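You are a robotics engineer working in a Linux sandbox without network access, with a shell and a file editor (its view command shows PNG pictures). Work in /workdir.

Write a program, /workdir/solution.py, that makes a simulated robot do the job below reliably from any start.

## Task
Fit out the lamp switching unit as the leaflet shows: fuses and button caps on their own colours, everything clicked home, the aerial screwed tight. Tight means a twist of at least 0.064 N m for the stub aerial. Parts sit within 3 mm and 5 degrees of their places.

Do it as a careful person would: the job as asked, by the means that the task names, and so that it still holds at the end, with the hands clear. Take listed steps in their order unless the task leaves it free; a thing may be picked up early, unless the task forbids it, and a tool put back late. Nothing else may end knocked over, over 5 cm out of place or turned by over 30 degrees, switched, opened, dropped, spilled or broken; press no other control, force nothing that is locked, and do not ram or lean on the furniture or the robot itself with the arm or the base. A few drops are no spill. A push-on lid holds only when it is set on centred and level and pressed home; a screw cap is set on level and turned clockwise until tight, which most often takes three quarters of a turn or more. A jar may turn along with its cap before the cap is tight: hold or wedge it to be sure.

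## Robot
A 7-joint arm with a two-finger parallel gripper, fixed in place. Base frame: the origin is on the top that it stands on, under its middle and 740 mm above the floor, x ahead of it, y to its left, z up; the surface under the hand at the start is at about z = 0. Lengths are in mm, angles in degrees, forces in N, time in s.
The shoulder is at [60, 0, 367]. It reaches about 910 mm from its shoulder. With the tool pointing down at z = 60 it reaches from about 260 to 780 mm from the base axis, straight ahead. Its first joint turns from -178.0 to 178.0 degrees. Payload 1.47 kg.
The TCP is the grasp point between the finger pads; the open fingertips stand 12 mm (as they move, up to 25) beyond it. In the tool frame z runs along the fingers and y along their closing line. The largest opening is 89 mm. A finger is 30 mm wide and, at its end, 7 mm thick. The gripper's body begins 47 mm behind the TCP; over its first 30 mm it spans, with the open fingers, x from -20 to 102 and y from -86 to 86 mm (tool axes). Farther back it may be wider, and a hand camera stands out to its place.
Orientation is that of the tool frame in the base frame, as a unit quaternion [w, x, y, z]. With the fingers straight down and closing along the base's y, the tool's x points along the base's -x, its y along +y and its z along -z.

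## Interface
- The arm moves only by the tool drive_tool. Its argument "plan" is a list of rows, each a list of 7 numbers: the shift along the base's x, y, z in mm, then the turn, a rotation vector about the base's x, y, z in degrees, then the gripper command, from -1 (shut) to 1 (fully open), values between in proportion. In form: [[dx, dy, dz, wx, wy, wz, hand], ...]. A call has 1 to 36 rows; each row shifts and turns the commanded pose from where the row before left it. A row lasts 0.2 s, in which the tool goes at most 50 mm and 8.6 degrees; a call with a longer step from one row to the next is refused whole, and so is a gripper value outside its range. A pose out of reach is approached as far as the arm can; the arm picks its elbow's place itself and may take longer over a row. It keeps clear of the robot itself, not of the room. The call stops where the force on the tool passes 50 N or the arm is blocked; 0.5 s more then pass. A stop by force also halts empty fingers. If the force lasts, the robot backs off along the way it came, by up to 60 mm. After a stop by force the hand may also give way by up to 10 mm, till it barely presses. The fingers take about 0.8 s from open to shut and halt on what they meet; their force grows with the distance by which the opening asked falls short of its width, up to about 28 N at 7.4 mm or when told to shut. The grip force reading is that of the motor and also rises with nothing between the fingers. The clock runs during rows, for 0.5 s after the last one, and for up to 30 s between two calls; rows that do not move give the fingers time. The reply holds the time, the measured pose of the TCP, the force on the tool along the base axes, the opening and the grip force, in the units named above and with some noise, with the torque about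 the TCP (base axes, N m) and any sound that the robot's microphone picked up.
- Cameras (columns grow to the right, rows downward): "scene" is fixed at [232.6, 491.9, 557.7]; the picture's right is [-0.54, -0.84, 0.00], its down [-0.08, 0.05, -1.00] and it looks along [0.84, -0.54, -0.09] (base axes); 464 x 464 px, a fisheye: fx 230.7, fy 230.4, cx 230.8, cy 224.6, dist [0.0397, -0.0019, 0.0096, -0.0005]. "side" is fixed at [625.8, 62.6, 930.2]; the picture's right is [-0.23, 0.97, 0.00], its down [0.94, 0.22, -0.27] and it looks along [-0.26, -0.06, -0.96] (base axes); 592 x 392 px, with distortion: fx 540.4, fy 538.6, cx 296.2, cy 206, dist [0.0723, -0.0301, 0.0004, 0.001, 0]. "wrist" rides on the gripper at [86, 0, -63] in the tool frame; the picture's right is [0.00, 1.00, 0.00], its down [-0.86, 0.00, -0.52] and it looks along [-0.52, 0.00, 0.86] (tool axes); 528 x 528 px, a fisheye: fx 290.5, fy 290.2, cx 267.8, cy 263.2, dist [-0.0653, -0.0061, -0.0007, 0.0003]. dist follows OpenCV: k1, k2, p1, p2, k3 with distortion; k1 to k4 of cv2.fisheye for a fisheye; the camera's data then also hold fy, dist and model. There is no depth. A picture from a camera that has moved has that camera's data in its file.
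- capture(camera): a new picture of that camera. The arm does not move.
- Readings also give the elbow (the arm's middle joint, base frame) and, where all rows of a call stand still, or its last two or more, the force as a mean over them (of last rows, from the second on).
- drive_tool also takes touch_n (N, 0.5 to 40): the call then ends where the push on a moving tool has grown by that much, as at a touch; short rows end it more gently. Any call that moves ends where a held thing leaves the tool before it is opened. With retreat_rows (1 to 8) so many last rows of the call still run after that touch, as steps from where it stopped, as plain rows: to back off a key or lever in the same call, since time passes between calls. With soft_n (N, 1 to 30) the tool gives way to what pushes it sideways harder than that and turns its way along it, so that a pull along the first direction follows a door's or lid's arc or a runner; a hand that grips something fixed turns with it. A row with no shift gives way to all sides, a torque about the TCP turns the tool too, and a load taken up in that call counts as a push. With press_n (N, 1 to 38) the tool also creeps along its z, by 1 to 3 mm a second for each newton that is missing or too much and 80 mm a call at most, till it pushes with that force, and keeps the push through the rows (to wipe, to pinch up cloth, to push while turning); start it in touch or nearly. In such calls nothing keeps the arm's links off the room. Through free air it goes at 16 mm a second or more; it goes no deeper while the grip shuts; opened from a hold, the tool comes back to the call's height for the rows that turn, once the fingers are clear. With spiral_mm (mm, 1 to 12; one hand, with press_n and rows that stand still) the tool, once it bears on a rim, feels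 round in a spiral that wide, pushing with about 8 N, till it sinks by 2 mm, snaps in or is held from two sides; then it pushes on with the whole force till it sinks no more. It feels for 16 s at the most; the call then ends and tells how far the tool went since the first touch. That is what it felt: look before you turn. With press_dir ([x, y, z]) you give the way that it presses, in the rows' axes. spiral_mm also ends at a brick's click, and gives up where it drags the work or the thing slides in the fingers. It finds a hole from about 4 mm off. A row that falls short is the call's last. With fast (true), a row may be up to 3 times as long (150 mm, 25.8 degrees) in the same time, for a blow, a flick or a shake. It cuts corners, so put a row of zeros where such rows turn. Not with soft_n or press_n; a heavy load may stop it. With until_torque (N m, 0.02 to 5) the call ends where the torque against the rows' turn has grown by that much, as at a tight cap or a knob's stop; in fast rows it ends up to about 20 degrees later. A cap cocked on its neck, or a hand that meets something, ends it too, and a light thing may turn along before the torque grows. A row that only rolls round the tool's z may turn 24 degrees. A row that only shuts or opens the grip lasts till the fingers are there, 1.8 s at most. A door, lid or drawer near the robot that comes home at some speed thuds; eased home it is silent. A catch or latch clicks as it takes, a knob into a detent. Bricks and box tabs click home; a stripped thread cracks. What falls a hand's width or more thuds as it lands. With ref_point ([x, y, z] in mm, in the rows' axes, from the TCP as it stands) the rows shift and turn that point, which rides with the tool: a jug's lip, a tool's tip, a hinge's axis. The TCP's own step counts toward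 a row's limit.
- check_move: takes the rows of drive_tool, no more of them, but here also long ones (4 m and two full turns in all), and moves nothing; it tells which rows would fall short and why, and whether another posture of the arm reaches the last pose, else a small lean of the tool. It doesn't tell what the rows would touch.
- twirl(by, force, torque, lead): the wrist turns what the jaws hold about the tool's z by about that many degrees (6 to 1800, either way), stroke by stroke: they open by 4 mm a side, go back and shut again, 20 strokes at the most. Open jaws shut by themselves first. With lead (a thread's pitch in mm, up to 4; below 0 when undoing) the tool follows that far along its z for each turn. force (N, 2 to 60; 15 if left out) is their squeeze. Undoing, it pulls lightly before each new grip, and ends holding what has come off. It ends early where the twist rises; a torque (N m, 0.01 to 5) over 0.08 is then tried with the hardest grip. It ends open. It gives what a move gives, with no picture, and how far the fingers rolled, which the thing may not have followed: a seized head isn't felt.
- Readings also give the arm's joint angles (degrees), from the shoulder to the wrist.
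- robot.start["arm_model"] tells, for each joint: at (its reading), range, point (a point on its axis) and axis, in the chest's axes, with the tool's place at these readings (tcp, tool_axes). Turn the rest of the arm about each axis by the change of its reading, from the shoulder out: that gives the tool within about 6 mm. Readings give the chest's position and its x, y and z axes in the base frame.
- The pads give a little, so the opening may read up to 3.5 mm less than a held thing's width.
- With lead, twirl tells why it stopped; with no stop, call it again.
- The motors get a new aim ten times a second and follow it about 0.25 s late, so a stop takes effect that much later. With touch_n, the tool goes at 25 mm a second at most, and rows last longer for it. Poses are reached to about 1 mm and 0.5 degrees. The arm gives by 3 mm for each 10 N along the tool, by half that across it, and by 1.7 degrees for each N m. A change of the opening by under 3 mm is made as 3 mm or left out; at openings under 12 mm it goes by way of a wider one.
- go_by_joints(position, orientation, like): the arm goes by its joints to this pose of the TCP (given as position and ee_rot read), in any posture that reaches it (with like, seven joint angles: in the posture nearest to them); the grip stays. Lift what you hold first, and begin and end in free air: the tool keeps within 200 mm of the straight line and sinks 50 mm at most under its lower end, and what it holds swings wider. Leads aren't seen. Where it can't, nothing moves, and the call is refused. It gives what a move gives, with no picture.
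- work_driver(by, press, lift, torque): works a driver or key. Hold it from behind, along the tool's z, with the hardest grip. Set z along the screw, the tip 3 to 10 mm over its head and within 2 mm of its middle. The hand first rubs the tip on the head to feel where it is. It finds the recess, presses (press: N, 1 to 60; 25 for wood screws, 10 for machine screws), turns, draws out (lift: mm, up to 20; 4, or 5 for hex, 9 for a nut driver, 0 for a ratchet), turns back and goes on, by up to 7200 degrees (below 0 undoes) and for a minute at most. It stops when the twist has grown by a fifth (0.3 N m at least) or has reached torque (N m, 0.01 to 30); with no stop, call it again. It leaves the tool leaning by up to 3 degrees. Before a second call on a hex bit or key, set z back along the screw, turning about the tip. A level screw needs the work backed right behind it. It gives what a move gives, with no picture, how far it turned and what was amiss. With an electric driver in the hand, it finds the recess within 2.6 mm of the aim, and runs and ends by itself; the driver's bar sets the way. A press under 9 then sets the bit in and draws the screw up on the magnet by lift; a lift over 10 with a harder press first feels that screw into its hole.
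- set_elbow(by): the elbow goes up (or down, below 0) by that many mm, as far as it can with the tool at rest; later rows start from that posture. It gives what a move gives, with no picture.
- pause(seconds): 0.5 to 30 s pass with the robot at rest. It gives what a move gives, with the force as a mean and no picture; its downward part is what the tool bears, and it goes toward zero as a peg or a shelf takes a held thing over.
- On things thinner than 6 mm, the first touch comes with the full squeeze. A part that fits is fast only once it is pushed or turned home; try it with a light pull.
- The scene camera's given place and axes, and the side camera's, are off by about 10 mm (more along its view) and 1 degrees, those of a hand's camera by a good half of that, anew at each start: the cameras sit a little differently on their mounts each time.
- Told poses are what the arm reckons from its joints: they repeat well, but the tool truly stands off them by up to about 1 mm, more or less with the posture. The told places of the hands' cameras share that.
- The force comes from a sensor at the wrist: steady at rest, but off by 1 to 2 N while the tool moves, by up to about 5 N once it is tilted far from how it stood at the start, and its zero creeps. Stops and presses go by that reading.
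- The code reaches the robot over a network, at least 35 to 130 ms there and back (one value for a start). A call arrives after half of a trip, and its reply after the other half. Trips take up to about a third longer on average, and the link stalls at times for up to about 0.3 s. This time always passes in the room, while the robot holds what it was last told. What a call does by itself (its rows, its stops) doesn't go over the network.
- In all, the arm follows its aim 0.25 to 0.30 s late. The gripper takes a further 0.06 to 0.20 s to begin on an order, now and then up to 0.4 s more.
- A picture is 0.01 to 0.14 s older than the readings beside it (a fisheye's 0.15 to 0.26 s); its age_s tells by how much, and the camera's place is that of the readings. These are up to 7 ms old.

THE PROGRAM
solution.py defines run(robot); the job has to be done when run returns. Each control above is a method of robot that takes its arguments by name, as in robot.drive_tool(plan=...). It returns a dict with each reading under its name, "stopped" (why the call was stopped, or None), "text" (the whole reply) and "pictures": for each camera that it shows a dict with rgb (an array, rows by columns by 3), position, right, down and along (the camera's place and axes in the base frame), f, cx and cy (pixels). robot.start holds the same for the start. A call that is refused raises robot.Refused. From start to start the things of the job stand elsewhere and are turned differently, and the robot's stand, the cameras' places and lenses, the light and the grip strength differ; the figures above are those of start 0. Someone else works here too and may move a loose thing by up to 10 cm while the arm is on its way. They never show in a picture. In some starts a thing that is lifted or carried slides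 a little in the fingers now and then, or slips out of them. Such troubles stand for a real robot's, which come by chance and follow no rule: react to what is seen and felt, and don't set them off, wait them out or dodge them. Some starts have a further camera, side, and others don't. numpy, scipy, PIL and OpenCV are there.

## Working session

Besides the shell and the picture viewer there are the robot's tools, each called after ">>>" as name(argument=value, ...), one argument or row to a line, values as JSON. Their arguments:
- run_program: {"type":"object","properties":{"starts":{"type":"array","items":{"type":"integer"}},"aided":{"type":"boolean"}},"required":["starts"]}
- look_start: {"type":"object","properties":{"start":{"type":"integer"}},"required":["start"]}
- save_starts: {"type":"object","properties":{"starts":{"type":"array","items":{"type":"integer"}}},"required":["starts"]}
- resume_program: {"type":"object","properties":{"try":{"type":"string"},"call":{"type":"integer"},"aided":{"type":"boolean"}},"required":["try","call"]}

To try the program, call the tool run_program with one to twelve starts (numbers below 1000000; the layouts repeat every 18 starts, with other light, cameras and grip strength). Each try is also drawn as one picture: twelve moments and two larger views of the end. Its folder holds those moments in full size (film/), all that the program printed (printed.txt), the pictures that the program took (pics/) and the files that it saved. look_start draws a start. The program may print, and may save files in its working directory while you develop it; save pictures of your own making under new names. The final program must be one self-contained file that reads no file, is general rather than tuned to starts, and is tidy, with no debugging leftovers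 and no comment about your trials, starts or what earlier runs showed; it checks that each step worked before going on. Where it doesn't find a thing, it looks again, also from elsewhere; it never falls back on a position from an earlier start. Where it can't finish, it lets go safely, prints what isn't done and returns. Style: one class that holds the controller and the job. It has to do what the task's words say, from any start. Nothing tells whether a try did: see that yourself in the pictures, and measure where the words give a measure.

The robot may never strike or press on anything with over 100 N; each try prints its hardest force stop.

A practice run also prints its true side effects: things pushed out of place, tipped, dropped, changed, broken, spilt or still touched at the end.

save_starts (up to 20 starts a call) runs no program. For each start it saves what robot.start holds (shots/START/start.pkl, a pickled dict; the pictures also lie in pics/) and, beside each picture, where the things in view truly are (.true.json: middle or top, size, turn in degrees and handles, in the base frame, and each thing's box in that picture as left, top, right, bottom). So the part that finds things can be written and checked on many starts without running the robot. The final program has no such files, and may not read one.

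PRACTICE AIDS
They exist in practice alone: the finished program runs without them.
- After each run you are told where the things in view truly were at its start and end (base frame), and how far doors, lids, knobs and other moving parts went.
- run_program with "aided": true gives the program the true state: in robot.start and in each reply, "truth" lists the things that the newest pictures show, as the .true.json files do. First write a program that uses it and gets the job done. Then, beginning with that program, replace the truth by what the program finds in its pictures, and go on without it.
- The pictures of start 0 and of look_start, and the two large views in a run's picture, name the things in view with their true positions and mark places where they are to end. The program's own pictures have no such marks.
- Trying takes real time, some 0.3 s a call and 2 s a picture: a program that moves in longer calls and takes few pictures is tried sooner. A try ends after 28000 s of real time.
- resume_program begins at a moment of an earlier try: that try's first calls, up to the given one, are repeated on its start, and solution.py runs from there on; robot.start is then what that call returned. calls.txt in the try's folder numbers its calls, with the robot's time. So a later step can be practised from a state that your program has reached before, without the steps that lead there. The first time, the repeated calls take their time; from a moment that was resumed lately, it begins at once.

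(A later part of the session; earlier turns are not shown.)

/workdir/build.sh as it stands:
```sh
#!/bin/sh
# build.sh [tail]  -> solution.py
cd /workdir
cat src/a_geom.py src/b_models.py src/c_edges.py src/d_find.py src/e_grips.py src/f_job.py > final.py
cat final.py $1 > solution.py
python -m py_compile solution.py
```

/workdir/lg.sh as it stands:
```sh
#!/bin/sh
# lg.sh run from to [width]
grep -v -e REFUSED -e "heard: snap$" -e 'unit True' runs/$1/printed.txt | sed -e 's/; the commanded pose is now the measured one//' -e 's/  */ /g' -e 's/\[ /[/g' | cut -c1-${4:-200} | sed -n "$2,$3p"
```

>>> run_program(
  starts=[0,4,8,11],
  aided=true,
)

```text
start 0: the program ran to its end; ended at 206 s after 123 calls; force stops 0; side effects: none; picture: runs/034_start0/film.png
truly, at the start (base frame, mm): lamp switching unit middle [313.0, -137.0, 11.0], turned 47.0 degrees; relay middle [238.0, -36.0, 11.0], turned -134.0 degrees; relay middle [305.0, 128.0, 11.0], turned 77.0 degrees; relay middle [560.0, -147.0, 11.0], turned -13.0 degrees; purple fuse middle [510.0, -110.0, 3.0], turned -44.0 degrees; red fuse middle [564.0, -232.0, 3.0], turned 79.0 degrees; yellow fuse middle [504.0, -34.0, 3.0], turned 89.0 degrees; blue button cap middle [384.0, 74.0, 7.0], turned 19.0 degrees; white button cap middle [220.0, 73.0, 7.0], turned -3.0 degrees; orange button cap middle [248.0, 200.0, 7.0], turned -37.0 degrees; radio board middle [665.0, -149.0, 6.0], turned -42.0 degrees; stub aerial middle [502.0, -254.0, 6.0], turned -106.0 degrees; leaflet middle [649.0, 115.0, 133.0], turned -57.0 degrees
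truly, at the end (base frame, mm): lamp switching unit middle [313.0, -136.0, 11.0], turned 48.0 degrees; relay middle [238.0, -36.0, 11.0], turned -134.0 degrees; relay middle [305.0, 128.0, 11.0], turned 77.0 degrees; relay middle [560.0, -147.0, 11.0], turned -13.0 degrees; purple fuse middle [510.0, -110.0, 3.0], turned -44.0 degrees; red fuse middle [564.0, -232.0, 3.0], turned 79.0 degrees; yellow fuse middle [504.0, -34.0, 3.0], turned 89.0 degrees; blue button cap middle [384.0, 74.0, 7.0], turned 19.0 degrees; white button cap middle [220.0, 73.0, 7.0], turned -3.0 degrees; orange button cap middle [248.0, 200.0, 7.0], turned -37.0 degrees; radio board middle [390.0, -88.0, 14.0], turned 48.0 degrees; stub aerial middle [502.0, -254.0, 6.0], turned -106.0 degrees; leaflet middle [649.0, 115.0, 133.0], turned -57.0 degrees
-0.2] 0.02
      pic14 unit True sup0.88 agree0.50 [0.  0.1 0. ] -0.02
      inhand sup0.65 shift [ 0.6 -0.5] True mid [390.5 -88.3  27.6] moved [-0.3 -0.4  0. ] [('radio board', [390.0, -89.0, 28.0], 48.0, 0)]
off (0.9, 0.9) touch True [0.2 1.1 0.4] [ 0.4  0.  -0.2]
   wriggle [ 0.2  0.5 -4.2] [ 0.1 -1.3  5.3] t 9.700000000000003
   eased [ 0.2  0.5 -4.1]
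      pic15 unit True sup0.86 agree0.50 [ 0.4  0.5 -0.2] 0.13
      inhand sup0.68 shift [ 0.5 -0.3] True mid [390.9 -87.6  22.3] moved [-0.2 -0.2 -0. ] [('radio board', [391.0, -88.0, 22.0], 47.0, 0)]
off (-1, -1) touch False [-1.  -0.4 -2.6] [0.2 0.1 0.1]
   eased [-1.  -0.4 -2.6]
      pic16 unit True sup0.87 agree0.49 [-0.2 -0.1 -0.2] -0.03
      inhand sup0.58 shift [0.6 0.1] True mid [391.  -88.5  22.5] moved [0.1 0.1 0. ] [('radio board', [391.0, -89.0, 23.0], 47.0, 0)]
off (1.7, -1) touch True [ 1.6 -1.1  1.2] [ 0.  -0.1  0.2]
   wriggle [ 0.2 -0.5 -3.8] [-3.9 -0.5  4.2] t 9.5
   eased [ 0.1 -0.6 -2.9]
      pic17 unit True sup0.88 agree0.48 [0.3 0.2 0.2] 0.05
      inhand sup0.80 shift [0.6 0.2] True mid [391.8 -87.8  21.7] moved [ 0.1  0.1 -0. ] [('radio board', [392.0, -88.0, 22.0], 48.0, 0)]
off (-1, 1.7) touch True [-0.7  1.2  0.7] [ 0.2 -0.2  0.6]
   wriggle [-0.3  0.7 -4.2] [ 2.2 -1.7  5.1] t 9.599999999999994
   eased [-0.4  0.4 -4.1]
      pic18 unit True sup0.87 agree0.49 [-0.   0.5 -0.1] 0.08
      inhand sup0.64 shift [ 0.6 -0.1] True mid [390.2 -87.2  22.6] moved [-0.1 -0.1  0. ] [('radio board', [390.0, -88.0, 23.0], 48.0, 0)]
off (-1.3, 0) touch True [-0.5 -0.1 -1. ] [ 0.5 -0.3  0.2]
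   wriggle [-0.6  0.1 -4. ] [ 1.8 -0.8  3. ] t 10.0
   eased [-0.6  0.1 -3.9]
      pic19 unit True sup0.88 agree0.50 [-0.1 -0.1  0.3] 0.02
      inhand sup0.64 shift [0.5 0.2] True mid [390.1 -87.3  22. ] moved [0.1 0.1 0. ] [('radio board', [390.0, -88.0, 22.0], 48.0, 0)]
off (0, 0) touch False [-0.2  0.  -3.1] [ 0.2 -0.2  0.1]
   eased [-0.2  0.  -3.1]
   #113 drive_tool heard: snap
      push 1.1:0.2 1.3:2.9 1.3:5.9 1.4:8.1 1.4:11.1 1.5:14.1 1.5:16.9 1.6:19.6 2.6:19.9 side [ 0.3 -0.5] F [-3.6  3.9]
push True
      pic20 unit True sup0.92 agree0.55 [-0.1 -0.3 -0.4] -0.01
#123 t206/338 gauge pic20 red radio rise -0.1 fast True ['0.93*0.77', '0.93*0.77', '0.92*0.77', '0.91*0.77'] [('radio board', [390.0, -88.0, 14.0], 48.0, 0)]
#123 t206/338 END [('f', None), ('f', None), ('f', None), ('c', None), ('c', None), ('c', None), ('r', None), ('r', None), ('r', None), ('r', -0.1), ('a', None)] MB 384 cpu 18

start 4: the program ran to its end; ended at 215 s after 128 calls; force stops 0; side effects: none; picture: runs/034_start4/film.png
truly, at the start (base frame, mm): lamp switching unit middle [275.0, -316.0, 11.0], turned -136.0 degrees; relay middle [351.0, -27.0, 11.0], turned -30.0 degrees; relay middle [389.0, -175.0, 11.0], turned -126.0 degrees; relay middle [330.0, 130.0, 11.0], turned -69.0 degrees; purple fuse middle [547.0, -501.0, 3.0], turned -142.0 degrees; red fuse middle [460.0, -159.0, 3.0], turned 5.0 degrees; yellow fuse middle [334.0, -436.0, 3.0], turned -88.0 degrees; blue button cap middle [309.0, -66.0, 7.0], turned -143.0 degrees; white button cap middle [218.0, -12.0, 7.0], turned -72.0 degrees; orange button cap middle [199.0, -137.0, 7.0], turned 84.0 degrees; radio board middle [559.0, -594.0, 6.0], turned 107.0 degrees; stub aerial middle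 [426.0, -373.0, 6.0], turned -171.0 degrees
truly, at the end (base frame, mm): lamp switching unit middle [275.0, -316.0, 11.0], turned -136.0 degrees; relay middle [351.0, -27.0, 11.0], turned -30.0 degrees; relay middle [389.0, -175.0, 11.0], turned -126.0 degrees; relay middle [330.0, 130.0, 11.0], turned -69.0 degrees; purple fuse middle [547.0, -501.0, 3.0], turned -142.0 degrees; red fuse middle [460.0, -159.0, 3.0], turned 5.0 degrees; yellow fuse middle [334.0, -436.0, 3.0], turned -88.0 degrees; blue button cap middle [309.0, -66.0, 7.0], turned -143.0 degrees; white button cap middle [218.0, -12.0, 7.0], turned -72.0 degrees; orange button cap middle [199.0, -137.0, 7.0], turned 84.0 degrees; radio board middle [195.0, -359.0, 14.0], turned -136.0 degrees; stub aerial middle [426.0, -373.0, 6.0], turned -171.0 degrees
truly, parts that move: bench meter range knob turns from 0 (shut) to 180 (open) degrees: 0 at the start, 0 to 0 on the way, 0 at the end
ift [ 0.5 -0.4] True mid [ 194.8 -358.9   26.6] moved [0.2 0.2 0. ] [('radio board', [195.0, -359.0, 27.0], -136.0, 0)]
off (0.9, 0.9) touch True [0.9 1.1 1.2] [0.1 0.1 0. ]
   wriggle [ 0.5  0.1 -3.4] [-1.9  2.4  4.9] t 9.400000000000006
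   eased [ 0.3 -0.  -2.2]
      pic16 unit True sup0.88 agree0.54 [ 0. -0.  0.] 0.04
      inhand sup0.62 shift [ 0.3 -0. ] True mid [ 194.9 -359.5   21.2] moved [0. 0. 0.] [('radio board', [195.0, -359.0, 21.0], -136.0, 1)]
off (-1, -1) touch True [-0.  -0.3 -0. ] [-0.1 -0.3  1.1]
   wriggle [-0.1 -0.2 -3.4] [-2.  -0.3  3.6] t 9.700000000000003
   eased [-0.  -0.3 -3.2]
      pic17 unit True sup0.87 agree0.53 [-0.   0.1  0.1] -0.02
      inhand sup0.60 shift [0.4 0.1] True mid [ 195.4 -358.5   22.1] moved [-0. -0. -0.] [('radio board', [195.0, -359.0, 22.0], -136.0, 1)]
off (1.7, -1) touch True [ 2.4 -0.7  1.6] [ 0.1 -0.1  0.4]
   wriggle [ 1.5 -1.4  0.4] [-1.5  3.7  7.3] t 9.199999999999989
   eased [ 1.3 -1.4  0.5]
      pic18 unit True sup0.88 agree0.53 [-0.   0.1 -0.2] -0.03
      inhand sup0.61 shift [0.9 0.1] True mid [ 192.9 -359.1   22.9] moved [-0. -0. -0.] [('radio board', [193.0, -359.0, 23.0], -136.0, 1)]
off (-1, 1.7) touch True [-0.8  2.1  1.7] [-0.2  0.   0.2]
   wriggle [-0.5  0.2  0.3] [-4.   1.6  5.1] t 9.400000000000006
   eased [-0.6  1.2  1.3]
      pic19 unit True sup0.86 agree0.54 [-0.  -0.   0.2] 0.04
      inhand sup0.61 shift [0.6 0.1] True mid [ 196.6 -359.6   21.2] moved [-0. -0. -0.] [('radio board', [196.0, -360.0, 21.0], -136.0, 1)]
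off (-1.3, 0) touch True [-1.7 -0.1  1.3] [0.1 0.1 0.7]
   wriggle [-0.2 -0.1 -3.8] [-1.3 -0.2  5.8] t 9.300000000000011
   eased [-0.1 -0.3 -3.6]
      pic20 unit True sup0.87 agree0.54 [ 0.   0.1 -0.2] 0.00
      inhand sup0.54 shift [0.7 0.2] True mid [ 194.8 -358.7   21.4] moved [-0.1 -0.1 -0. ] [('radio board', [195.0, -359.0, 22.0], -136.0, 1)]
off (0, 0) touch False [ 0.2 -0.6 -2.5] [ 0.  -0.3  0.3]
   eased [ 0.2 -0.6 -2.5]
   #119 drive_tool heard: snap
      push 0.9:1.6 1.0:3.3 1.0:5.8 1.1:8.6 1.3:11.5 1.4:14.2 2.4:15.1 side [0.4 0.1] F [-1.  -3.8]
push True
      pic21 unit True sup0.89 agree0.59 [-0.2 -0.2  0.3] -0.01
#128 t215/354 gauge pic21 red radio rise -0.5 fast True ['0.90*0.76', '0.93*0.76', '0.93*0.76', '0.93*0.75'] [('radio board', [195.0, -359.0, 14.0], -136.0, 0)]
#128 t215/354 END [('f', None), ('f', None), ('f', None), ('c', None), ('c', None), ('c', None), ('r', None), ('r', None), ('r', None), ('r', -0.5), ('a', None)] MB 397 cpu 18

start 8: the program ran to its end; ended at 309 s after 194 calls; force stops 0; side effects: none; picture: runs/034_start8/film.png
truly, at the start (base frame, mm): lamp switching unit middle [428.0, -272.0, 11.0], turned -46.0 degrees; relay middle [256.0, -63.0, 11.0], turned -68.0 degrees; relay middle [239.0, 2.0, 11.0], turned -1.0 degrees; relay middle [274.0, -137.0, 11.0], turned 138.0 degrees; purple fuse middle [490.0, -471.0, 3.0], turned -90.0 degrees; red fuse middle [527.0, -209.0, 3.0], turned -180.0 degrees; yellow fuse middle [520.0, -650.0, 3.0], turned 173.0 degrees; blue button cap middle [330.0, -72.0, 7.0], turned 56.0 degrees; white button cap middle [177.0, -216.0, 7.0], turned 68.0 degrees; orange button cap middle [220.0, -162.0, 7.0], turned 29.0 degrees; radio board middle [542.0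, -529.0, 6.0], turned -136.0 degrees; stub aerial middle [682.0, -369.0, 6.0], turned 117.0 degrees; leaflet middle [643.0, -126.0, 133.0], turned -48.0 degrees
truly, at the end (base frame, mm): lamp switching unit middle [428.0, -272.0, 11.0], turned -46.0 degrees; relay middle [256.0, -63.0, 11.0], turned -68.0 degrees; relay middle [239.0, 2.0, 11.0], turned -1.0 degrees; relay middle [274.0, -137.0, 11.0], turned 138.0 degrees; purple fuse middle [490.0, -471.0, 3.0], turned -90.0 degrees; red fuse middle [527.0, -209.0, 3.0], turned -180.0 degrees; yellow fuse middle [520.0, -650.0, 3.0], turned 173.0 degrees; white button cap middle [177.0, -216.0, 7.0], turned 68.0 degrees; orange button cap middle [220.0, -162.0, 7.0], turned 29.0 degrees; radio board middle [470.0, -353.0, 14.0], turned -46.0 degrees; stub aerial middle [682.0, -369.0, 6.0], turned 117.0 degrees; leaflet middle [643.0, -126.0, 133.0], turned -48.0 degrees
truly, parts that move: bench meter range knob turns from 0 (shut) to 180 (open) degrees: 0 at the start, 0 to 0 on the way, 0 at the end
353.7   22.8] moved [-0.5  0.5  0. ] [('radio board', [468.0, -352.0, 24.0], -50.0, 7)]
off (1.7, -1) touch True [ 1.8 -1.2  0.3] [0.2 0.  0.5]
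   wriggle [ 1.8 -1.   0.1] [-0.3  1.1  2.6] t 9.900000000000006
   eased [ 1.8 -1.   0.1]
      pic24 unit True sup0.61 agree0.30 [ 0.2 -0.1 -0. ] 0.02
      inhand sup0.28 shift [0.3 0.5] True mid [ 470.  -355.9   23. ] moved [-0.3  0.4  0. ] [('radio board', [470.0, -355.0, 24.0], -50.0, 8)]
off (-1, 1.7) touch True [-0.8  1.2 -0.6] [-0.1 -0.4  0.2]
   wriggle [-0.6  0.9 -1.3] [-1.8 -1.4  2.8] t 10.0
   eased [-0.6  0.8 -1.3]
      pic25 unit True sup0.59 agree0.31 [-0.  -0.   0.1] 0.05
      inhand sup0.31 shift [0.4 0.5] True mid [ 470.2 -352.9   22.5] moved [-0.3  0.3  0. ] [('radio board', [471.0, -352.0, 24.0], -51.0, 9)]
off (-1.3, 0) touch False [-0.4  0.3 -2.4] [ 0.4 -0.3  1. ]
   eased [-0.5  0.3 -2.4]
      pic26 unit True sup0.59 agree0.29 [-0.2  0.3  0. ] -0.05
      inhand sup0.29 shift [0.2 0.4] True mid [ 469.4 -353.1   23.3] moved [-0.2  0.2  0. ] [('radio board', [470.0, -353.0, 25.0], -51.0, 9)]
off (0, 0) touch True [ 0.  -0.4 -0.9] [-0.1  0.   0.4]
   wriggle [-0.2  0.2 -3. ] [-2.9  1.3  3.6] t 10.0
   eased [-0.2  0.2 -3. ]
      push 0.1:2.7 0.2:4.8 0.7:6.2 0.7:7.3 0.8:8.1 1.6:8.8 1.9:9.9 2.8:12.0 2.8:14.0 2.8:14.2 2.8:16.4 2.8:17.1 2.8:19.5 2.9:21.6 2.9:22.6 side [-0.4 -0.1] F [-4.7 -0.8]
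push True
      pic27 unit True sup0.62 agree0.48 [-0.8  0.2  0.4] 0.02
#164 t270/414 gauge pic27 red radio rise 0.7 fast False ['0.87*0.79', '0.85*0.79', '0.91*0.78', '0.29*0.54'] [('radio board', [470.0, -353.0, 15.0], -47.0, 0)]
#164 t270/414 PRESS red radio
      pic28 unit True sup0.75 agree0.57 [-0.3 -0.9 -0.5] -0.13
#168 t275/421 gauge pic28 red radio rise 1.1 fast False ['0.87*0.81', '0.87*0.80', '0.87*0.81', '0.89*0.81'] [('radio board', [470.0, -353.0, 15.0], -47.0, 0)]
   #188 drive_tool heard: snap
      push 0.9:0.0 1.8:0.0 3.9:0.1 5.0:-0.2 5.8:0.7 6.0:4.2 6.1:6.5 6.1:7.7 6.2:9.7 6.2:11.1 6.3:12.8 6.4:15.2 6.4:15.0 6.4:16.2 6.5:18.2 7.3:18.9 7.3:19.7 7.4:21.8 7.4:23.8 7.4:24.8 side [0.6 0. ] F [-5.6 -0.9]
      pic29 unit True sup0.72 agree0.55 [0.7 0.9 0. ] 0.15
#194 t309/458 gauge pic29 red radio rise 0.2 fast False ['0.88*0.80', '0.88*0.80', '0.87*0.80', '0.87*0.80'] [('radio board', [470.0, -353.0, 14.0], -46.0, 0)]
#194 t309/458 END [('f', None), ('f', None), ('f', None), ('c', None), ('c', None), ('c', None), ('r', None), ('r', None), ('r', None), ('r', 0.2), ('a', None)] MB 396 cpu 23

start 11: the program ran to its end; ended at 227 s after 134 calls; force stops 0; side effects: none; picture: runs/034_start11/film.png
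truly, at the start (base frame, mm): lamp switching unit middle [371.0, -153.0, 11.0], turned 46.0 degrees; relay middle [294.0, -47.0, 11.0], turned -58.0 degrees; relay middle [316.0, 14.0, 11.0], turned 29.0 degrees; relay middle [526.0, -46.0, 11.0], turned 77.0 degrees; purple fuse middle [600.0, -255.0, 3.0], turned 169.0 degrees; red fuse middle [762.0, -192.0, 3.0], turned -52.0 degrees; yellow fuse middle [491.0, -225.0, 3.0], turned -55.0 degrees; blue button cap middle [598.0, -120.0, 7.0], turned 40.0 degrees; white button cap middle [569.0, -158.0, 7.0], turned -89.0 degrees; orange button cap middle [305.0, 179.0, 7.0], turned 93.0 degrees; radio board middle [556.0, -431.0, 6.0], turned 23.0 degrees; stub aerial middle [518.0, -301.0, 6.0], turned -80.0 degrees; leaflet middle [600.0, 109.0, 133.0], turned -44.0 degrees
truly, at the end (base frame, mm): lamp switching unit middle [371.0, -153.0, 11.0], turned 46.0 degrees; relay middle [294.0, -47.0, 11.0], turned -58.0 degrees; relay middle [316.0, 14.0, 11.0], turned 29.0 degrees; relay middle [526.0, -46.0, 11.0], turned 77.0 degrees; purple fuse middle [600.0, -255.0, 3.0], turned 169.0 degrees; red fuse middle [762.0, -192.0, 3.0], turned -52.0 degrees; yellow fuse middle [491.0, -225.0, 3.0], turned -55.0 degrees; blue button cap middle [598.0, -120.0, 7.0], turned 40.0 degrees; white button cap middle [569.0, -158.0, 7.0], turned -89.0 degrees; orange button cap middle [305.0, 179.0, 7.0], turned 93.0 degrees; radio board middle [450.0, -107.0, 14.0], turned 46.0 degrees; stub aerial middle [518.0, -301.0, 6.0], turned -80.0 degrees; leaflet middle [600.0, 109.0, 133.0], turned -44.0 degrees
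truly, parts that move: bench meter range knob turns from 0 (shut) to 180 (open) degrees: 0 at the start, 0 to 0 on the way, 0 at the end
.5 -0. ] [('radio board', [450.0, -107.0, 28.0], 47.0, 1)]
off (0.9, 0.9) touch True [ 0.   0.7 -0.3] [-0.2 -0.2  0.1]
   wriggle [-0.3  0.2 -4.1] [-2.1 -2.1  3.1] t 10.0
   eased [-0.3  0.3 -4. ]
      pic16 unit True sup0.72 agree0.32 [-0.4 -0.2  0.4] 0.10
      inhand sup0.64 shift [0.6 0.8] True mid [ 449.7 -106.8   22. ] moved [-0.5 -0.5 -0. ] [('radio board', [450.0, -107.0, 22.0], 47.0, 0)]
off (-1, -1) touch True [-0.9 -0.8 -0. ] [ 0.4  0.3 -0.1]
   wriggle [-0.7 -0.2 -4.2] [-2.5  1.2  3.8] t 9.700000000000003
   eased [-0.7 -0.1 -4.1]
      pic17 unit True sup0.73 agree0.33 [-0.2  0.2  0.1] 0.01
      inhand sup0.68 shift [0.7 0.6] True mid [ 449.4 -108.6   22.6] moved [-0.4 -0.4  0. ] [('radio board', [450.0, -108.0, 23.0], 47.0, 0)]
off (1.7, -1) touch True [ 1.9 -0.9  0.5] [ 0.  -0.1  0.4]
   wriggle [ 0.2 -1.1 -0.4] [-3.3 -2.   4.8] t 9.599999999999994
   eased [ 0.6 -1.   0.7]
      pic18 unit True sup0.74 agree0.35 [ 0.1 -0.  -0.1] -0.02
      inhand sup0.74 shift [ 0.5 -0.1] True mid [ 450.2 -107.9   22.6] moved [0.1 0.1 0. ] [('radio board', [451.0, -107.0, 23.0], 47.0, 0)]
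off (-1, 1.7) touch True [-1.1  0.8 -0.7] [ 0.7 -0.5  0.3]
   wriggle [-0.9  0.2 -4.5] [ 0.2 -1.   4.7] t 10.099999999999994
   eased [-0.9  0.2 -4.5]
      pic19 unit True sup0.74 agree0.35 [-0.   0.1 -0. ] 0.02
      inhand sup0.71 shift [0.5 0. ] True mid [ 447.6 -107.7   23. ] moved [-0. -0.  0.] [('radio board', [449.0, -106.0, 23.0], 47.0, 0)]
off (-1.3, 0) touch True [-1.8 -0.5  0.3] [ 0.1 -0.2  0.4]
   wriggle [-1.1 -0.1 -4.5] [-1.   1.2  3.5] t 9.5
   eased [-1.1 -0.1 -4.4]
      pic20 unit True sup0.73 agree0.34 [ 0.3 -0.1 -0.1] -0.01
      inhand sup0.75 shift [ 0.6 -0.2] True mid [ 447.8 -108.2   21.9] moved [0.1 0.1 0. ] [('radio board', [449.0, -107.0, 22.0], 47.0, 0)]
off (0, 0) touch True [0.5 0.5 0.8] [ 0.  -0.2  0.5]
   wriggle [-1.1  0.1 -4.4] [-3.  -0.6  5.7] t 9.599999999999994
   eased [-1.   0.2 -4.3]
   #123 drive_tool heard: snap
      push 0.1:2.7 0.1:5.6 0.2:7.1 0.2:9.8 0.3:12.5 0.3:15.1 0.4:17.8 0.4:19.3 1.4:20.3 side [ 0.2 -0.1] F [-3.3  4.8]
push True
      pic21 unit True sup0.70 agree0.47 [-0.1  0.3  0.4] -0.01
#134 t227/368 gauge pic21 red radio rise 1.6 fast True ['0.46*0.56', '0.55*0.56', '0.47*0.56', '0.46*0.57'] [('radio board', [450.0, -107.0, 14.0], 46.0, 0)]
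#134 t227/368 END [('f', None), ('f', None), ('f', None), ('c', None), ('c', None), ('c', None), ('r', None), ('r', None), ('r', None), ('r', 1.6), ('a', None)] MB 383 cpu 21
```

```bash
cd /workdir; ./lg.sh 034_start8 1 45 230; echo; ./lg.sh 034_start4 1 14 200
```

```text
#12 t16/42 survey 6 unit [424.8 -268.8 -47.2] leaflet [640. -124.8 -48.3]
#23 t36/82 study (('purple', 'red', 'yellow'), ('blue', 'white', 'orange')) mount [2.39, 4.58, 1.22, 0.09, -0.64, 0.03] unit [427.5 -272.5 0.1 -0.1 0. -46.5] leaflet [643.6 -127.6 -48.2]
 racrac[624.8 -441.2 6.5] up[0. 0. 1.] m0.47 s0.56 | blurel[273.8 -138.2 10.5] up[-0. 1. 0.] m0.42 s0.83 | blurel[256.5 -63.6 10.5] up[0. 1. -0.] m0.40 s0.93 | blurel[239.2 3.8 10.5] up[0. 1. -0.] m0.42 s0.62 | blucap[330.4 -72.9 
 pic11 stock: redfus[526.2 -208.8 2.5] up[0. 1. -0.] m0.48 s0.78
 pic12 stock: redrad[539.4 -531.6 6. ] up[0. 0. 1.] m0.54 s0.92 | purfus[486.7 -473.3 2.5] up[-0. 1. -0.] m0.47 s0.58 | yelfus[516.6 -653.3 2.5] up[-0. 1. -0.] m0.55 s0.76
#29 t50/101 FOUND redrad[539.4 -531.6 6. ] up[0. 0. 1.] m0.54 s0.92 [('radio board', [542.0, -529.0, 6.0], -136.0, 0)]
#33 t57/112 pick pic13 redrad[541.9 -528.5 6. ] up[0. 0. 1.] m0.43 s0.90 direct tot3.9 [542. -529. 27.] h-135 t0 gap52 q [-48. 72. -1. 42. 1. 65. 88.]
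 gap 39.9 hold-planned [-0. -0. -0.] [0.4 0. 0.3]
 #47 go_by_joints stopped: the held thing left the tool
red radio: it slipped out of the fingers
 pic15 stock: redfus[525.7 -209.3 2.5] up[-0. 1. 0.] m0.54 s0.73
 pic16 stock: braaer[682. -368.9 6. ] up[-0. 1. -0.1] m0.50 s0.93 | purfus[489.2 -471.7 2.5] up[-0. 1. 0.] m0.54 s0.74 | redfus[526.7 -208.6 2.6] up[0. 1. -0.] m0.46 s0.46 | redfus[431.9 -272.2 10.6] up[-0. 1. -0.] m0.28 s0.80
#54 t89/160 search pic16 [475. -414. 176.] h-41 t20
 pic17 stock: redrad[440.8 -269.5 22. ] up[-0. -0. 1.] m0.41 s0.57 | redfus[526.6 -208.6 2.5] up[-0. 1. 0.] m0.55 s0.66
#58 t96/173 FOUND redrad[439.8 -268.3 20.2] up[0. -0.3 1. ] m0.45 s0.71 propped [('radio board', [439.0, -268.0, 18.0], 164.0, 15)]
#64 t104/185 pick pic19 redrad[439.5 -267.7 19.1] up[0. -0.3 1. ] m0.37 s0.57 direct tot7.7 [427. -269. 45.] h163 t-29 gap52 q [-63. 34. -0. 131. -95. -31. -124.]
 gap 39.9 hold-planned [0. 0.2 0. ] [-0.8 -0. 0. ]
 inhand sup0.36 shift [-0. -0.6] True mid [469.2 -353.7 27.5] moved [0.4 -0.4 -0. ] [('radio board', [469.0, -352.0, 26.0], -51.0, 4)]
off (0.9, 0.9) touch True [1.2 0.9 1.8] [0. -0.3 0.1]
 wriggle [1.7 0.9 -1.2] [-0.1 -3. 1.2] t 9.199999999999989
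 eased [1.1 0.2 -1. ]
 inhand sup0.36 shift [0. 0.8] True mid [470.6 -354.5 23.1] moved [-0.5 0.5 0. ] [('radio board', [470.0, -352.0, 24.0], -50.0, 5)]
off (-1, -1) touch True [-0.9 -1.6 0.8] [0. 0. 0.6]
 wriggle [-1. -0.8 -0.2] [0.8 1.6 3.3] t 9.599999999999994
 eased [-1.2 -0.9 -0.2]
 inhand sup0.30 shift [0.2 0.7] True mid [468.1 -353.7 22.8] moved [-0.5 0.5 0. ] [('radio board', [468.0, -352.0, 24.0], -50.0, 7)]
off (1.7, -1) touch True [1.8 -1.2 0.3] [0.2 0. 0.5]
 wriggle [1.8 -1. 0.1] [-0.3 1.1 2.6] t 9.900000000000006
 eased [1.8 -1. 0.1]
 inhand sup0.28 shift [0.3 0.5] True mid [470. -355.9 23. ] moved [-0.3 0.4 0. ] [('radio board', [470.0, -355.0, 24.0], -50.0, 8)]
off (-1, 1.7) touch True [-0.8 1.2 -0.6] [-0.1 -0.4 0.2]
 wriggle [-0.6 0.9 -1.3] [-1.8 -1.4 2.8] t 10.0
 eased [-0.6 0.8 -1.3]
 inhand sup0.31 shift [0.4 0.5] True mid [470.2 -352.9 22.5] moved [-0.3 0.3 0. ] [('radio board', [471.0, -352.0, 24.0], -51.0, 9)]
off (-1.3, 0) touch False [-0.4 0.3 -2.4] [0.4 -0.3 1. ]
 eased [-0.5 0.3 -2.4]
 inhand sup0.29 shift [0.2 0.4] True mid [469.4 -353.1 23.3] moved [-0.2 0.2 0. ] [('radio board', [470.0, -353.0, 25.0], -51.0, 9)]
off (0, 0) touch True [0. -0.4 -0.9] [-0.1 0. 0.4]
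 wriggle [-0.2 0.2 -3. ] [-2.9 1.3 3.6] t 10.0
 eased [-0.2 0.2 -3. ]
 push 0.1:2.7 0.2:4.8 0.7:6.2 0.7:7.3 0.8:8.1 1.6:8.8 1.9:9.9 2.8:12.0 2.8:14.0 2.8:14.2 2.8:16.4 2.8:17.1 2.8:19.5 2.9:21.6 2.9:22.6 side [-0.4 -0.1] F [-4.7 -0.8]
push True
#164 t270/414 gauge pic27 red radio rise 0.7 fast False ['0.87*0.79', '0.85*0.79', '0.91*0.78', '0.29*0.54'] [('radio board', [470.0, -353.0, 15.0], -47.0, 0)]
#164 t270/414 PRESS red radio
#168 t275/421 gauge pic28 red radio rise 1.1 fast False ['0.87*0.81', '0.87*0.80', '0.87*0.81', '0.89*0.81'] [('radio board', [470.0, -353.0, 15.0], -47.0, 0)]

#11 t14/41 survey 6 unit [280.6 -314.3 -136.7] leaflet [542.6 -25.2 -46.2]
#23 t36/84 study (('purple', 'red', 'yellow'), ('blue', 'white', 'orange')) mount [-4.44, -4.06, 1.1, -0.16, 0.09, -0.08] unit [275.2 -315. -0.1 0. 0. -135.9] leaflet [541.6 -26.6 -45.9]
 racrac[587.4 -405.7 6.5] up[-0. -0. 1.] m0.59 s0.50 | blurel[388.5 -175.7 10.5] up[-0. 1. -0.] m0.43 s0.78 | blurel[351.4 -25.4 10.5] up[-0. 1. -0.] m0.53 s0.49 | braaer[425.3 -372.4 6. ] up[0. 1. -0
 pic11 stock: blurel[388.2 -175.8 10.5] up[-0. 1. 0.] m0.56 s0.83 | redfus[459.1 -160.1 2.5] up[-0. 1. -0.] m0.52 s0.65
 pic12 stock: redrad[557.1 -594.7 6. ] up[-0. -0. 1.] m0.50 s0.99 | purfus[537.7 -500.8 9.5] up[-1. 0. -0.] m0.25 s0.46
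#31 t51/105 FOUND redrad[557.1 -594.7 6. ] up[-0. -0. 1.] m0.50 s0.99 [('radio board', [559.0, -594.0, 6.0], 107.0, 0)]
#35 t58/115 pick pic13 redrad[559.1 -593.4 6. ] up[-0. -0. 1.] m0.52 s1.00 direct tot6.3 [556. -582. 29.] h-73 t30 gap52 q [-48. 59. -0. 76. -35. 21. 56.]
 gap 39.9 hold-planned [0. -0.3 -0. ] [0. -0. -0.1]
 inhand sup0.62 shift [0.5 -0.4] True mid [194.8 -358.9 26.6] moved [0.2 0.2 0. ] [('radio board', [195.0, -359.0, 27.0], -136.0, 0)]
off (0.9, 0.9) touch True [0.9 1.1 1.2] [0.1 0.1 0. ]
 wriggle [0.5 0.1 -3.4] [-1.9 2.4 4.9] t 9.400000000000006
 eased [0.3 -0. -2.2]
 inhand sup0.62 shift [0.3 -0. ] True mid [194.9 -359.5 21.2] moved [0. 0. 0.] [('radio board', [195.0, -359.0, 21.0], -136.0, 1)]
off (-1, -1) touch True [-0. -0.3 -0. ] [-0.1 -0.3 1.1]
```

```bash
cd /workdir
./build.sh src/dev_tail.py; free -m
```

```text
               total        used        free      shared  buff/cache   available
Mem:            3984         319        3733          13         111        3665
Swap:              0           0           0
```

>>> run_program(
  starts=[4,5,6,9,14,17,43,39,38,48],
  aided=true,
)

```text
start 4: the program ran to its end; ended at 1412 s after 861 calls; force stops 0; side effects: none; picture: runs/035_start4/film.png
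truly, at the start (base frame, mm): lamp switching unit middle [275.0, -316.0, 11.0], turned -136.0 degrees; relay middle [351.0, -27.0, 11.0], turned -30.0 degrees; relay middle [389.0, -175.0, 11.0], turned -126.0 degrees; relay middle [330.0, 130.0, 11.0], turned -69.0 degrees; purple fuse middle [547.0, -501.0, 3.0], turned -142.0 degrees; red fuse middle [460.0, -159.0, 3.0], turned 5.0 degrees; yellow fuse middle [334.0, -436.0, 3.0], turned -88.0 degrees; blue button cap middle [309.0, -66.0, 7.0], turned -143.0 degrees; white button cap middle [218.0, -12.0, 7.0], turned -72.0 degrees; orange button cap middle [199.0, -137.0, 7.0], turned 84.0 degrees; radio board middle [559.0, -594.0, 6.0], turned 107.0 degrees; stub aerial middle [426.0, -373.0, 6.0], turned -171.0 degrees
truly, at the end (base frame, mm): lamp switching unit middle [274.0, -316.0, 11.0], turned -136.0 degrees; relay middle [356.0, -281.0, 26.0], turned -136.0 degrees; relay middle [314.0, -322.0, 26.0], turned -136.0 degrees; relay middle [272.0, -362.0, 26.0], turned -137.0 degrees; purple fuse middle [327.0, -252.0, 18.0], turned 44.0 degrees; red fuse middle [285.0, -292.0, 18.0], turned 44.0 degrees; yellow fuse middle [244.0, -333.0, 18.0], turned 44.0 degrees; blue button cap middle [302.0, -226.0, 21.0], turned -172.0 degrees; white button cap middle [260.0, -267.0, 21.0], turned 96.0 degrees; orange button cap middle [219.0, -307.0, 21.0], turned 61.0 degrees; radio board middle [194.0, -359.0, 14.0], turned -136.0 degrees; stub aerial middle [243.0, -409.0, 41.0], turned -83.0 degrees
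truly, parts that move: bench meter range knob turns from 0 (shut) to 180 (open) degrees: 0 at the start, 0 to 0 on the way, 0 at the end
378.0, 6.0], -88.0, 94)]
#785 t1180/1595 pick pic90 braaer[ 426.1 -378.     6. ] up[ 0.   1.  -0.1] m0.38 s0.79 CARRY tot0.9 [ 433. -377.   29.] h8 t-0 gap25 q [-42.  33.  -4. 114.   4.  33. -56.]
      gap 13.5 hold-planned [-0.  -0.2 -0. ] [ 0.2 -0.   0.7]
#804 t1217/1635 put down braaer[ 390. -430.    7.] up[ 0.  1. -0.] m1.00 s0.00
      pic92 stock: braaer[ 389.  -427.2    6. ] up[-0.   1.  -0.1] m0.45 s0.75
#807 t1221/1640 FOUND braaer[ 389.  -427.2    6. ] up[-0.   1.  -0.1] m0.45 s0.75  [('stub aerial', [390.0, -427.0, 6.0], -87.0, 94)]
#811 t1229/1649 pick pic93 braaer[ 389.7 -427.2    6. ] up[-0.   1.  -0.1] m0.57 s0.64 direct tot2.5 [ 386. -430.   28.] h33 t57 gap25 q [ -77.   51.    1.   94.   55.   73. -145.]
      gap 12.9 hold-planned [ 0. -0. -0.] [ 0.1 -0.   0.4]
      pic94 unit True sup0.62 agree0.30 [0.5 1.3 0.1] 0.22
      pic95 unit True sup0.60 agree0.31 [0.1 0.1 0.4] 0.03
      inhand sup0.74 shift [-0.   0.2] True mid [ 243.4 -410.1   56.3] moved [ 0.  -0.   0.2] [('stub aerial', [243.0, -410.0, 56.0], -69.0, 1)]
#828 t1258/1685 insert brass aerial [ 254. -430.   52.] h-61 t-37 lean [-0.2 -0.6] short 3.1 q [-64.  53.  -1.  84.  -1.  80.  -3.]
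      push 2.2:0.1 3.2:0.2 4.0:0.9 4.4:4.4 6.7:0.3 7.8:2.0 side [-0.8 -0.5] F [-1.5 -1.3]
      in: tool-mouth [-0.6 -0.9 -3.4] unit z 0.5 fast False
      pic96 unit True sup0.65 agree0.28 [-0.2 -0.2 -0.4] -0.09
#844 t1279/1718 gauge pic96 brass aerial rise 4.2 fast False ['0.60*0.70', '0.64*0.70', '0.65*0.77', '0.68*0.77', '0.58*0.74'] [('stub aerial', [243.0, -409.0, 44.0], -71.0, 0)]
      pic97 unit True sup0.81 agree0.37 [-0.4 -0.7 -0.4] -0.12
#849 t1286/1725 gauge pic97 brass aerial rise 5.0 fast False ['0.78*0.55', '0.77*0.55', '0.76*0.55', '0.78*0.55', '0.75*0.55'] [('stub aerial', [243.0, -409.0, 44.0], -71.0, 0)]
   #854 twirl fingers rolled: 1120.0 | strokes: 7
   #855 twirl fingers rolled: 310.0 | strokes: 4 | stopped: the twist at the wrist rose to the torque asked for
   #856 twirl fingers rolled: 1.0 | strokes: 2 | stopped: the twist at the wrist rose to the torque asked for
      pic98 unit True sup0.74 agree0.40 [-0.7 -0.3 -0.8] -0.01
#859 t1410/1884 gauge pic98 brass aerial rise 1.7 fast True ['0.74*0.62', '0.72*0.62', '0.72*0.62', '0.72*0.62', '0.44*0.60'] [('stub aerial', [243.0, -409.0, 41.0], -83.0, 0)]
#860 t1412/1885 END [('f', 0.5), ('f', 0.2), ('f', 0.2), ('c', 0.2), ('c', 0.8), ('c', -0.2), ('r', 0.2), ('r', -0.0), ('r', 0.3), ('r', 0.2), ('a', 1.7)] MB 468 cpu 114

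start 5: the program ran to its end; ended at 2988 s after 1930 calls; force stops 0; side effects: none; picture: runs/035_start5/film.png
truly, at the start (base frame, mm): lamp switching unit middle [235.0, -391.0, 11.0], turned -90.0 degrees; relay middle [276.0, -215.0, 11.0], turned 9.0 degrees; relay middle [186.0, 6.0, 11.0], turned -116.0 degrees; relay middle [17.0, -352.0, 11.0], turned -87.0 degrees; purple fuse middle [126.0, -645.0, 3.0], turned 136.0 degrees; red fuse middle [248.0, -684.0, 5.0], turned 26.0 degrees; yellow fuse middle [73.0, -466.0, 3.0], turned -144.0 degrees; blue button cap middle [75.0, -302.0, 7.0], turned -6.0 degrees; white button cap middle [99.0, -372.0, 7.0], turned -23.0 degrees; orange button cap middle [195.0, -111.0, 7.0], turned -173.0 degrees; radio board middle [152.0, -580.0, 6.0], turned 146.0 degrees; stub aerial middle [147.0, -712.0, 6.0], turned 104.0 degrees
truly, at the end (base frame, mm): lamp switching unit middle [234.0, -390.0, 11.0], turned -90.0 degrees; relay middle [266.0, -424.0, 26.0], turned -90.0 degrees; relay middle [266.0, -308.0, 26.0], turned 90.0 degrees; relay middle [266.0, -366.0, 26.0], turned -90.0 degrees; purple fuse middle [225.0, -308.0, 18.0], turned -90.0 degrees; red fuse middle [225.0, -366.0, 18.0], turned -89.0 degrees; yellow fuse middle [225.0, -424.0, 18.0], turned 90.0 degrees; blue button cap middle [189.0, -308.0, 21.0], turned 5.0 degrees; white button cap middle [189.0, -366.0, 21.0], turned -3.0 degrees; orange button cap middle [189.0, -424.0, 21.0], turned 144.0 degrees; radio board middle [210.0, -478.0, 14.0], turned -90.0 degrees; stub aerial middle [280.0, -478.0, 41.0], turned -101.0 degrees; leaflet middle [467.0, -364.0, 133.0], turned -79.0 degrees
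truly, parts that move: bench meter range knob turns from 0 (shut) to 180 (open) degrees: 0 at the start, 0 to 0 on the way, 0 at the end
True ['0.86*0.76', '0.86*0.76', '0.86*0.76', '0.86*0.76'] [('radio board', [210.0, -478.0, 14.0], -90.0, 0)]
      pic277 unit True sup0.87 agree0.44 [0.6 0.9 1.1] -0.08
      pic277 stock: 
      pic278 unit True sup0.79 agree0.45 [-0.7 -0.9 -0.7] 0.02
      pic278 stock: 
      pic279 stock: braaer[ 146.9 -711.     6. ] up[-0.   1.  -0.1] m0.57 s0.78
#1870 t2794/3417 FOUND braaer[ 146.9 -711.     6. ] up[-0.   1.  -0.1] m0.57 s0.78  [('stub aerial', [147.0, -712.0, 6.0], 104.0, 94)]
#1874 t2800/3422 pick pic280 braaer[ 146.  -710.4    6. ] up[-0.   1.  -0.1] m0.54 s0.74 direct tot2.6 [ 145. -706.   28.] h-76 t57 gap25 q [-105.   60.   22.  110.   -5.  -42.  -22.]
      gap 12.8 hold-planned [0.  0.1 0. ] [-0.6 -0.  -0.2]
      pic281 unit True sup0.70 agree0.38 [ 1.5 -0.2  0.5] -0.23
      pic282 unit True sup0.65 agree0.34 [-0.1  0.1 -0.1] 0.04
      inhand sup0.76 shift [-0.4 -0.6] True mid [ 279.4 -478.8   57.4] moved [ 0.   0.  -0.4] [('stub aerial', [280.0, -479.0, 56.0], -101.0, 1)]
#1893 t2831/3443 insert brass aerial [ 274. -500.   51.] h-105 t-37 lean [-0.6  0.2] short 3.1 q [-75.  64.   1.  63.  17.  86.  24.]
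      push 1.0:-0.3 2.1:0.1 3.3:-0.2 5.6:-0.1 6.7:-0.5 6.8:2.7 6.8:5.1 6.8:6.3 6.8:6.2 6.8:8.3 side [0.9 0.1] F [-0.6 -1.1]
      in: tool-mouth [ 0.3  0.1 -3.9] unit z 0.3 fast False
      pic283 unit True sup0.68 agree0.36 [-0.4  0.2 -0.2] 0.05
#1914 t2857/3467 gauge pic283 brass aerial rise 3.1 fast False ['0.62*0.73', '0.63*0.73', '0.64*0.73', '0.62*0.76', '0.58*0.77'] [('stub aerial', [280.0, -478.0, 44.0], -102.0, 0)]
      pic284 unit True sup0.71 agree0.41 [0.1 0.6 0.8] 0.03
#1919 t2863/3472 gauge pic284 brass aerial rise 3.7 fast False ['0.71*0.60', '0.71*0.61', '0.71*0.61', '0.71*0.60', '0.51*0.61'] [('stub aerial', [280.0, -478.0, 44.0], -102.0, 0)]
   #1924 twirl fingers rolled: 1100.0 | strokes: 7
   #1925 twirl fingers rolled: 310.0 | strokes: 4 | stopped: the twist at the wrist rose to the torque asked for
   #1926 twirl fingers rolled: 1.0 | strokes: 2 | stopped: the twist at the wrist rose to the torque asked for
      pic285 unit True sup0.87 agree0.41 [-0.2 -0.3 -0.9] 0.08
#1929 t2986/3587 gauge pic285 brass aerial rise 0.7 fast True ['0.72*0.65', '0.72*0.65', '0.71*0.65', '0.45*0.63', '0.44*0.63'] [('stub aerial', [280.0, -478.0, 41.0], -101.0, 0)]
#1930 t2988/3588 END [('f', 0.6), ('f', 0.2), ('f', 0.5), ('c', 0.4), ('c', 0.1), ('c', -0.2), ('r', -0.2), ('r', -0.1), ('r', -0.8), ('r', 0.1), ('a', 0.7)] MB 446 cpu 252

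start 6: the program ran to its end; ended at 1712 s after 1083 calls; force stops 1, the hardest at 50 N; side effects: none; picture: runs/035_start6/film.png
truly, at the start (base frame, mm): lamp switching unit middle [366.0, -435.0, 11.0], turned 136.0 degrees; relay middle [268.0, -189.0, 11.0], turned 166.0 degrees; relay middle [547.0, -306.0, 11.0], turned -35.0 degrees; relay middle [323.0, -115.0, 11.0], turned -24.0 degrees; purple fuse middle [508.0, -605.0, 3.0], turned -144.0 degrees; red fuse middle [786.0, -304.0, 3.0], turned -74.0 degrees; yellow fuse middle [526.0, -177.0, 3.0], turned 18.0 degrees; blue button cap middle [416.0, -211.0, 7.0], turned 121.0 degrees; white button cap middle [401.0, -13.0, 7.0], turned 2.0 degrees; orange button cap middle [501.0, -216.0, 7.0], turned -111.0 degrees; radio board middle [649.0, -333.0, 6.0], turned -109.0 degrees; stub aerial middle [615.0, -441.0, 6.0], turned -49.0 degrees; leaflet middle [668.0, -61.0, 133.0], turned -44.0 degrees
truly, at the end (base frame, mm): lamp switching unit middle [366.0, -434.0, 11.0], turned 136.0 degrees; relay middle [361.0, -474.0, 26.0], turned 135.0 degrees; relay middle [402.0, -514.0, 26.0], turned -44.0 degrees; relay middle [319.0, -434.0, 26.0], turned 136.0 degrees; purple fuse middle [431.0, -485.0, 18.0], turned -45.0 degrees; red fuse middle [389.0, -445.0, 18.0], turned -45.0 degrees; yellow fuse middle [348.0, -404.0, 18.0], turned -44.0 degrees; blue button cap middle [456.0, -459.0, 21.0], turned 145.0 degrees; white button cap middle [414.0, -419.0, 21.0], turned -28.0 degrees; orange button cap middle [373.0, -378.0, 21.0], turned -125.0 degrees; radio board middle [320.0, -355.0, 14.0], turned 136.0 degrees; stub aerial middle [271.0, -405.0, 41.0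], turned -78.0 degrees
truly, parts that move: bench meter range knob turns from 0 (shut) to 180 (open) degrees: 0 at the start, 0 to 0 on the way, 0 at the end
 pick pic118 braaer[ 615.2 -440.8    6. ] up[-0.   1.  -0.1] m0.57 s0.74 CARRY tot0.6 [ 610. -435.   28.] h-49 t12 gap25 q [-33.  54.  -6.  80.   4.  35.  10.]
      gap 14.1 hold-planned [ 0.   0.1 -0. ] [ 0.2  0.  -0.2]
#1017 t1509/1969 put down braaer[ 390. -230.    7.] up[-0.  1. -0.] m1.00 s0.00
      pic120 stock: braaer[ 390.  -229.1    6. ] up[ 0.   1.  -0.1] m0.53 s0.77
#1021 t1516/1975 FOUND braaer[ 390.  -229.1    6. ] up[ 0.   1.  -0.1] m0.53 s0.77  [('stub aerial', [390.0, -230.0, 6.0], 19.0, 94)]
#1027 t1527/1989 pick pic121 braaer[ 390.5 -228.1    6. ] up[-0.   1.  -0.1] m0.61 s0.81 direct tot5.6 [ 391. -223.   28.] h-91 t60 gap25 q [ 52.  42. -50. 145. -66.  32. 161.]
      gap 12.8 hold-planned [-0.   0.2  0. ] [-0.7  0.   0.2]
      pic122 unit True sup0.66 agree0.33 [ 0.3 -0.8  0.4] 0.12
      pic123 unit True sup0.55 agree0.28 [-0.   0.2  0.2] 0.02
      inhand sup0.50 shift [ 0.7 -0.8] True mid [ 272.1 -404.7   55.1] moved [-0.   0.  -0.6] [('stub aerial', [271.0, -404.0, 53.0], -78.0, 1)]
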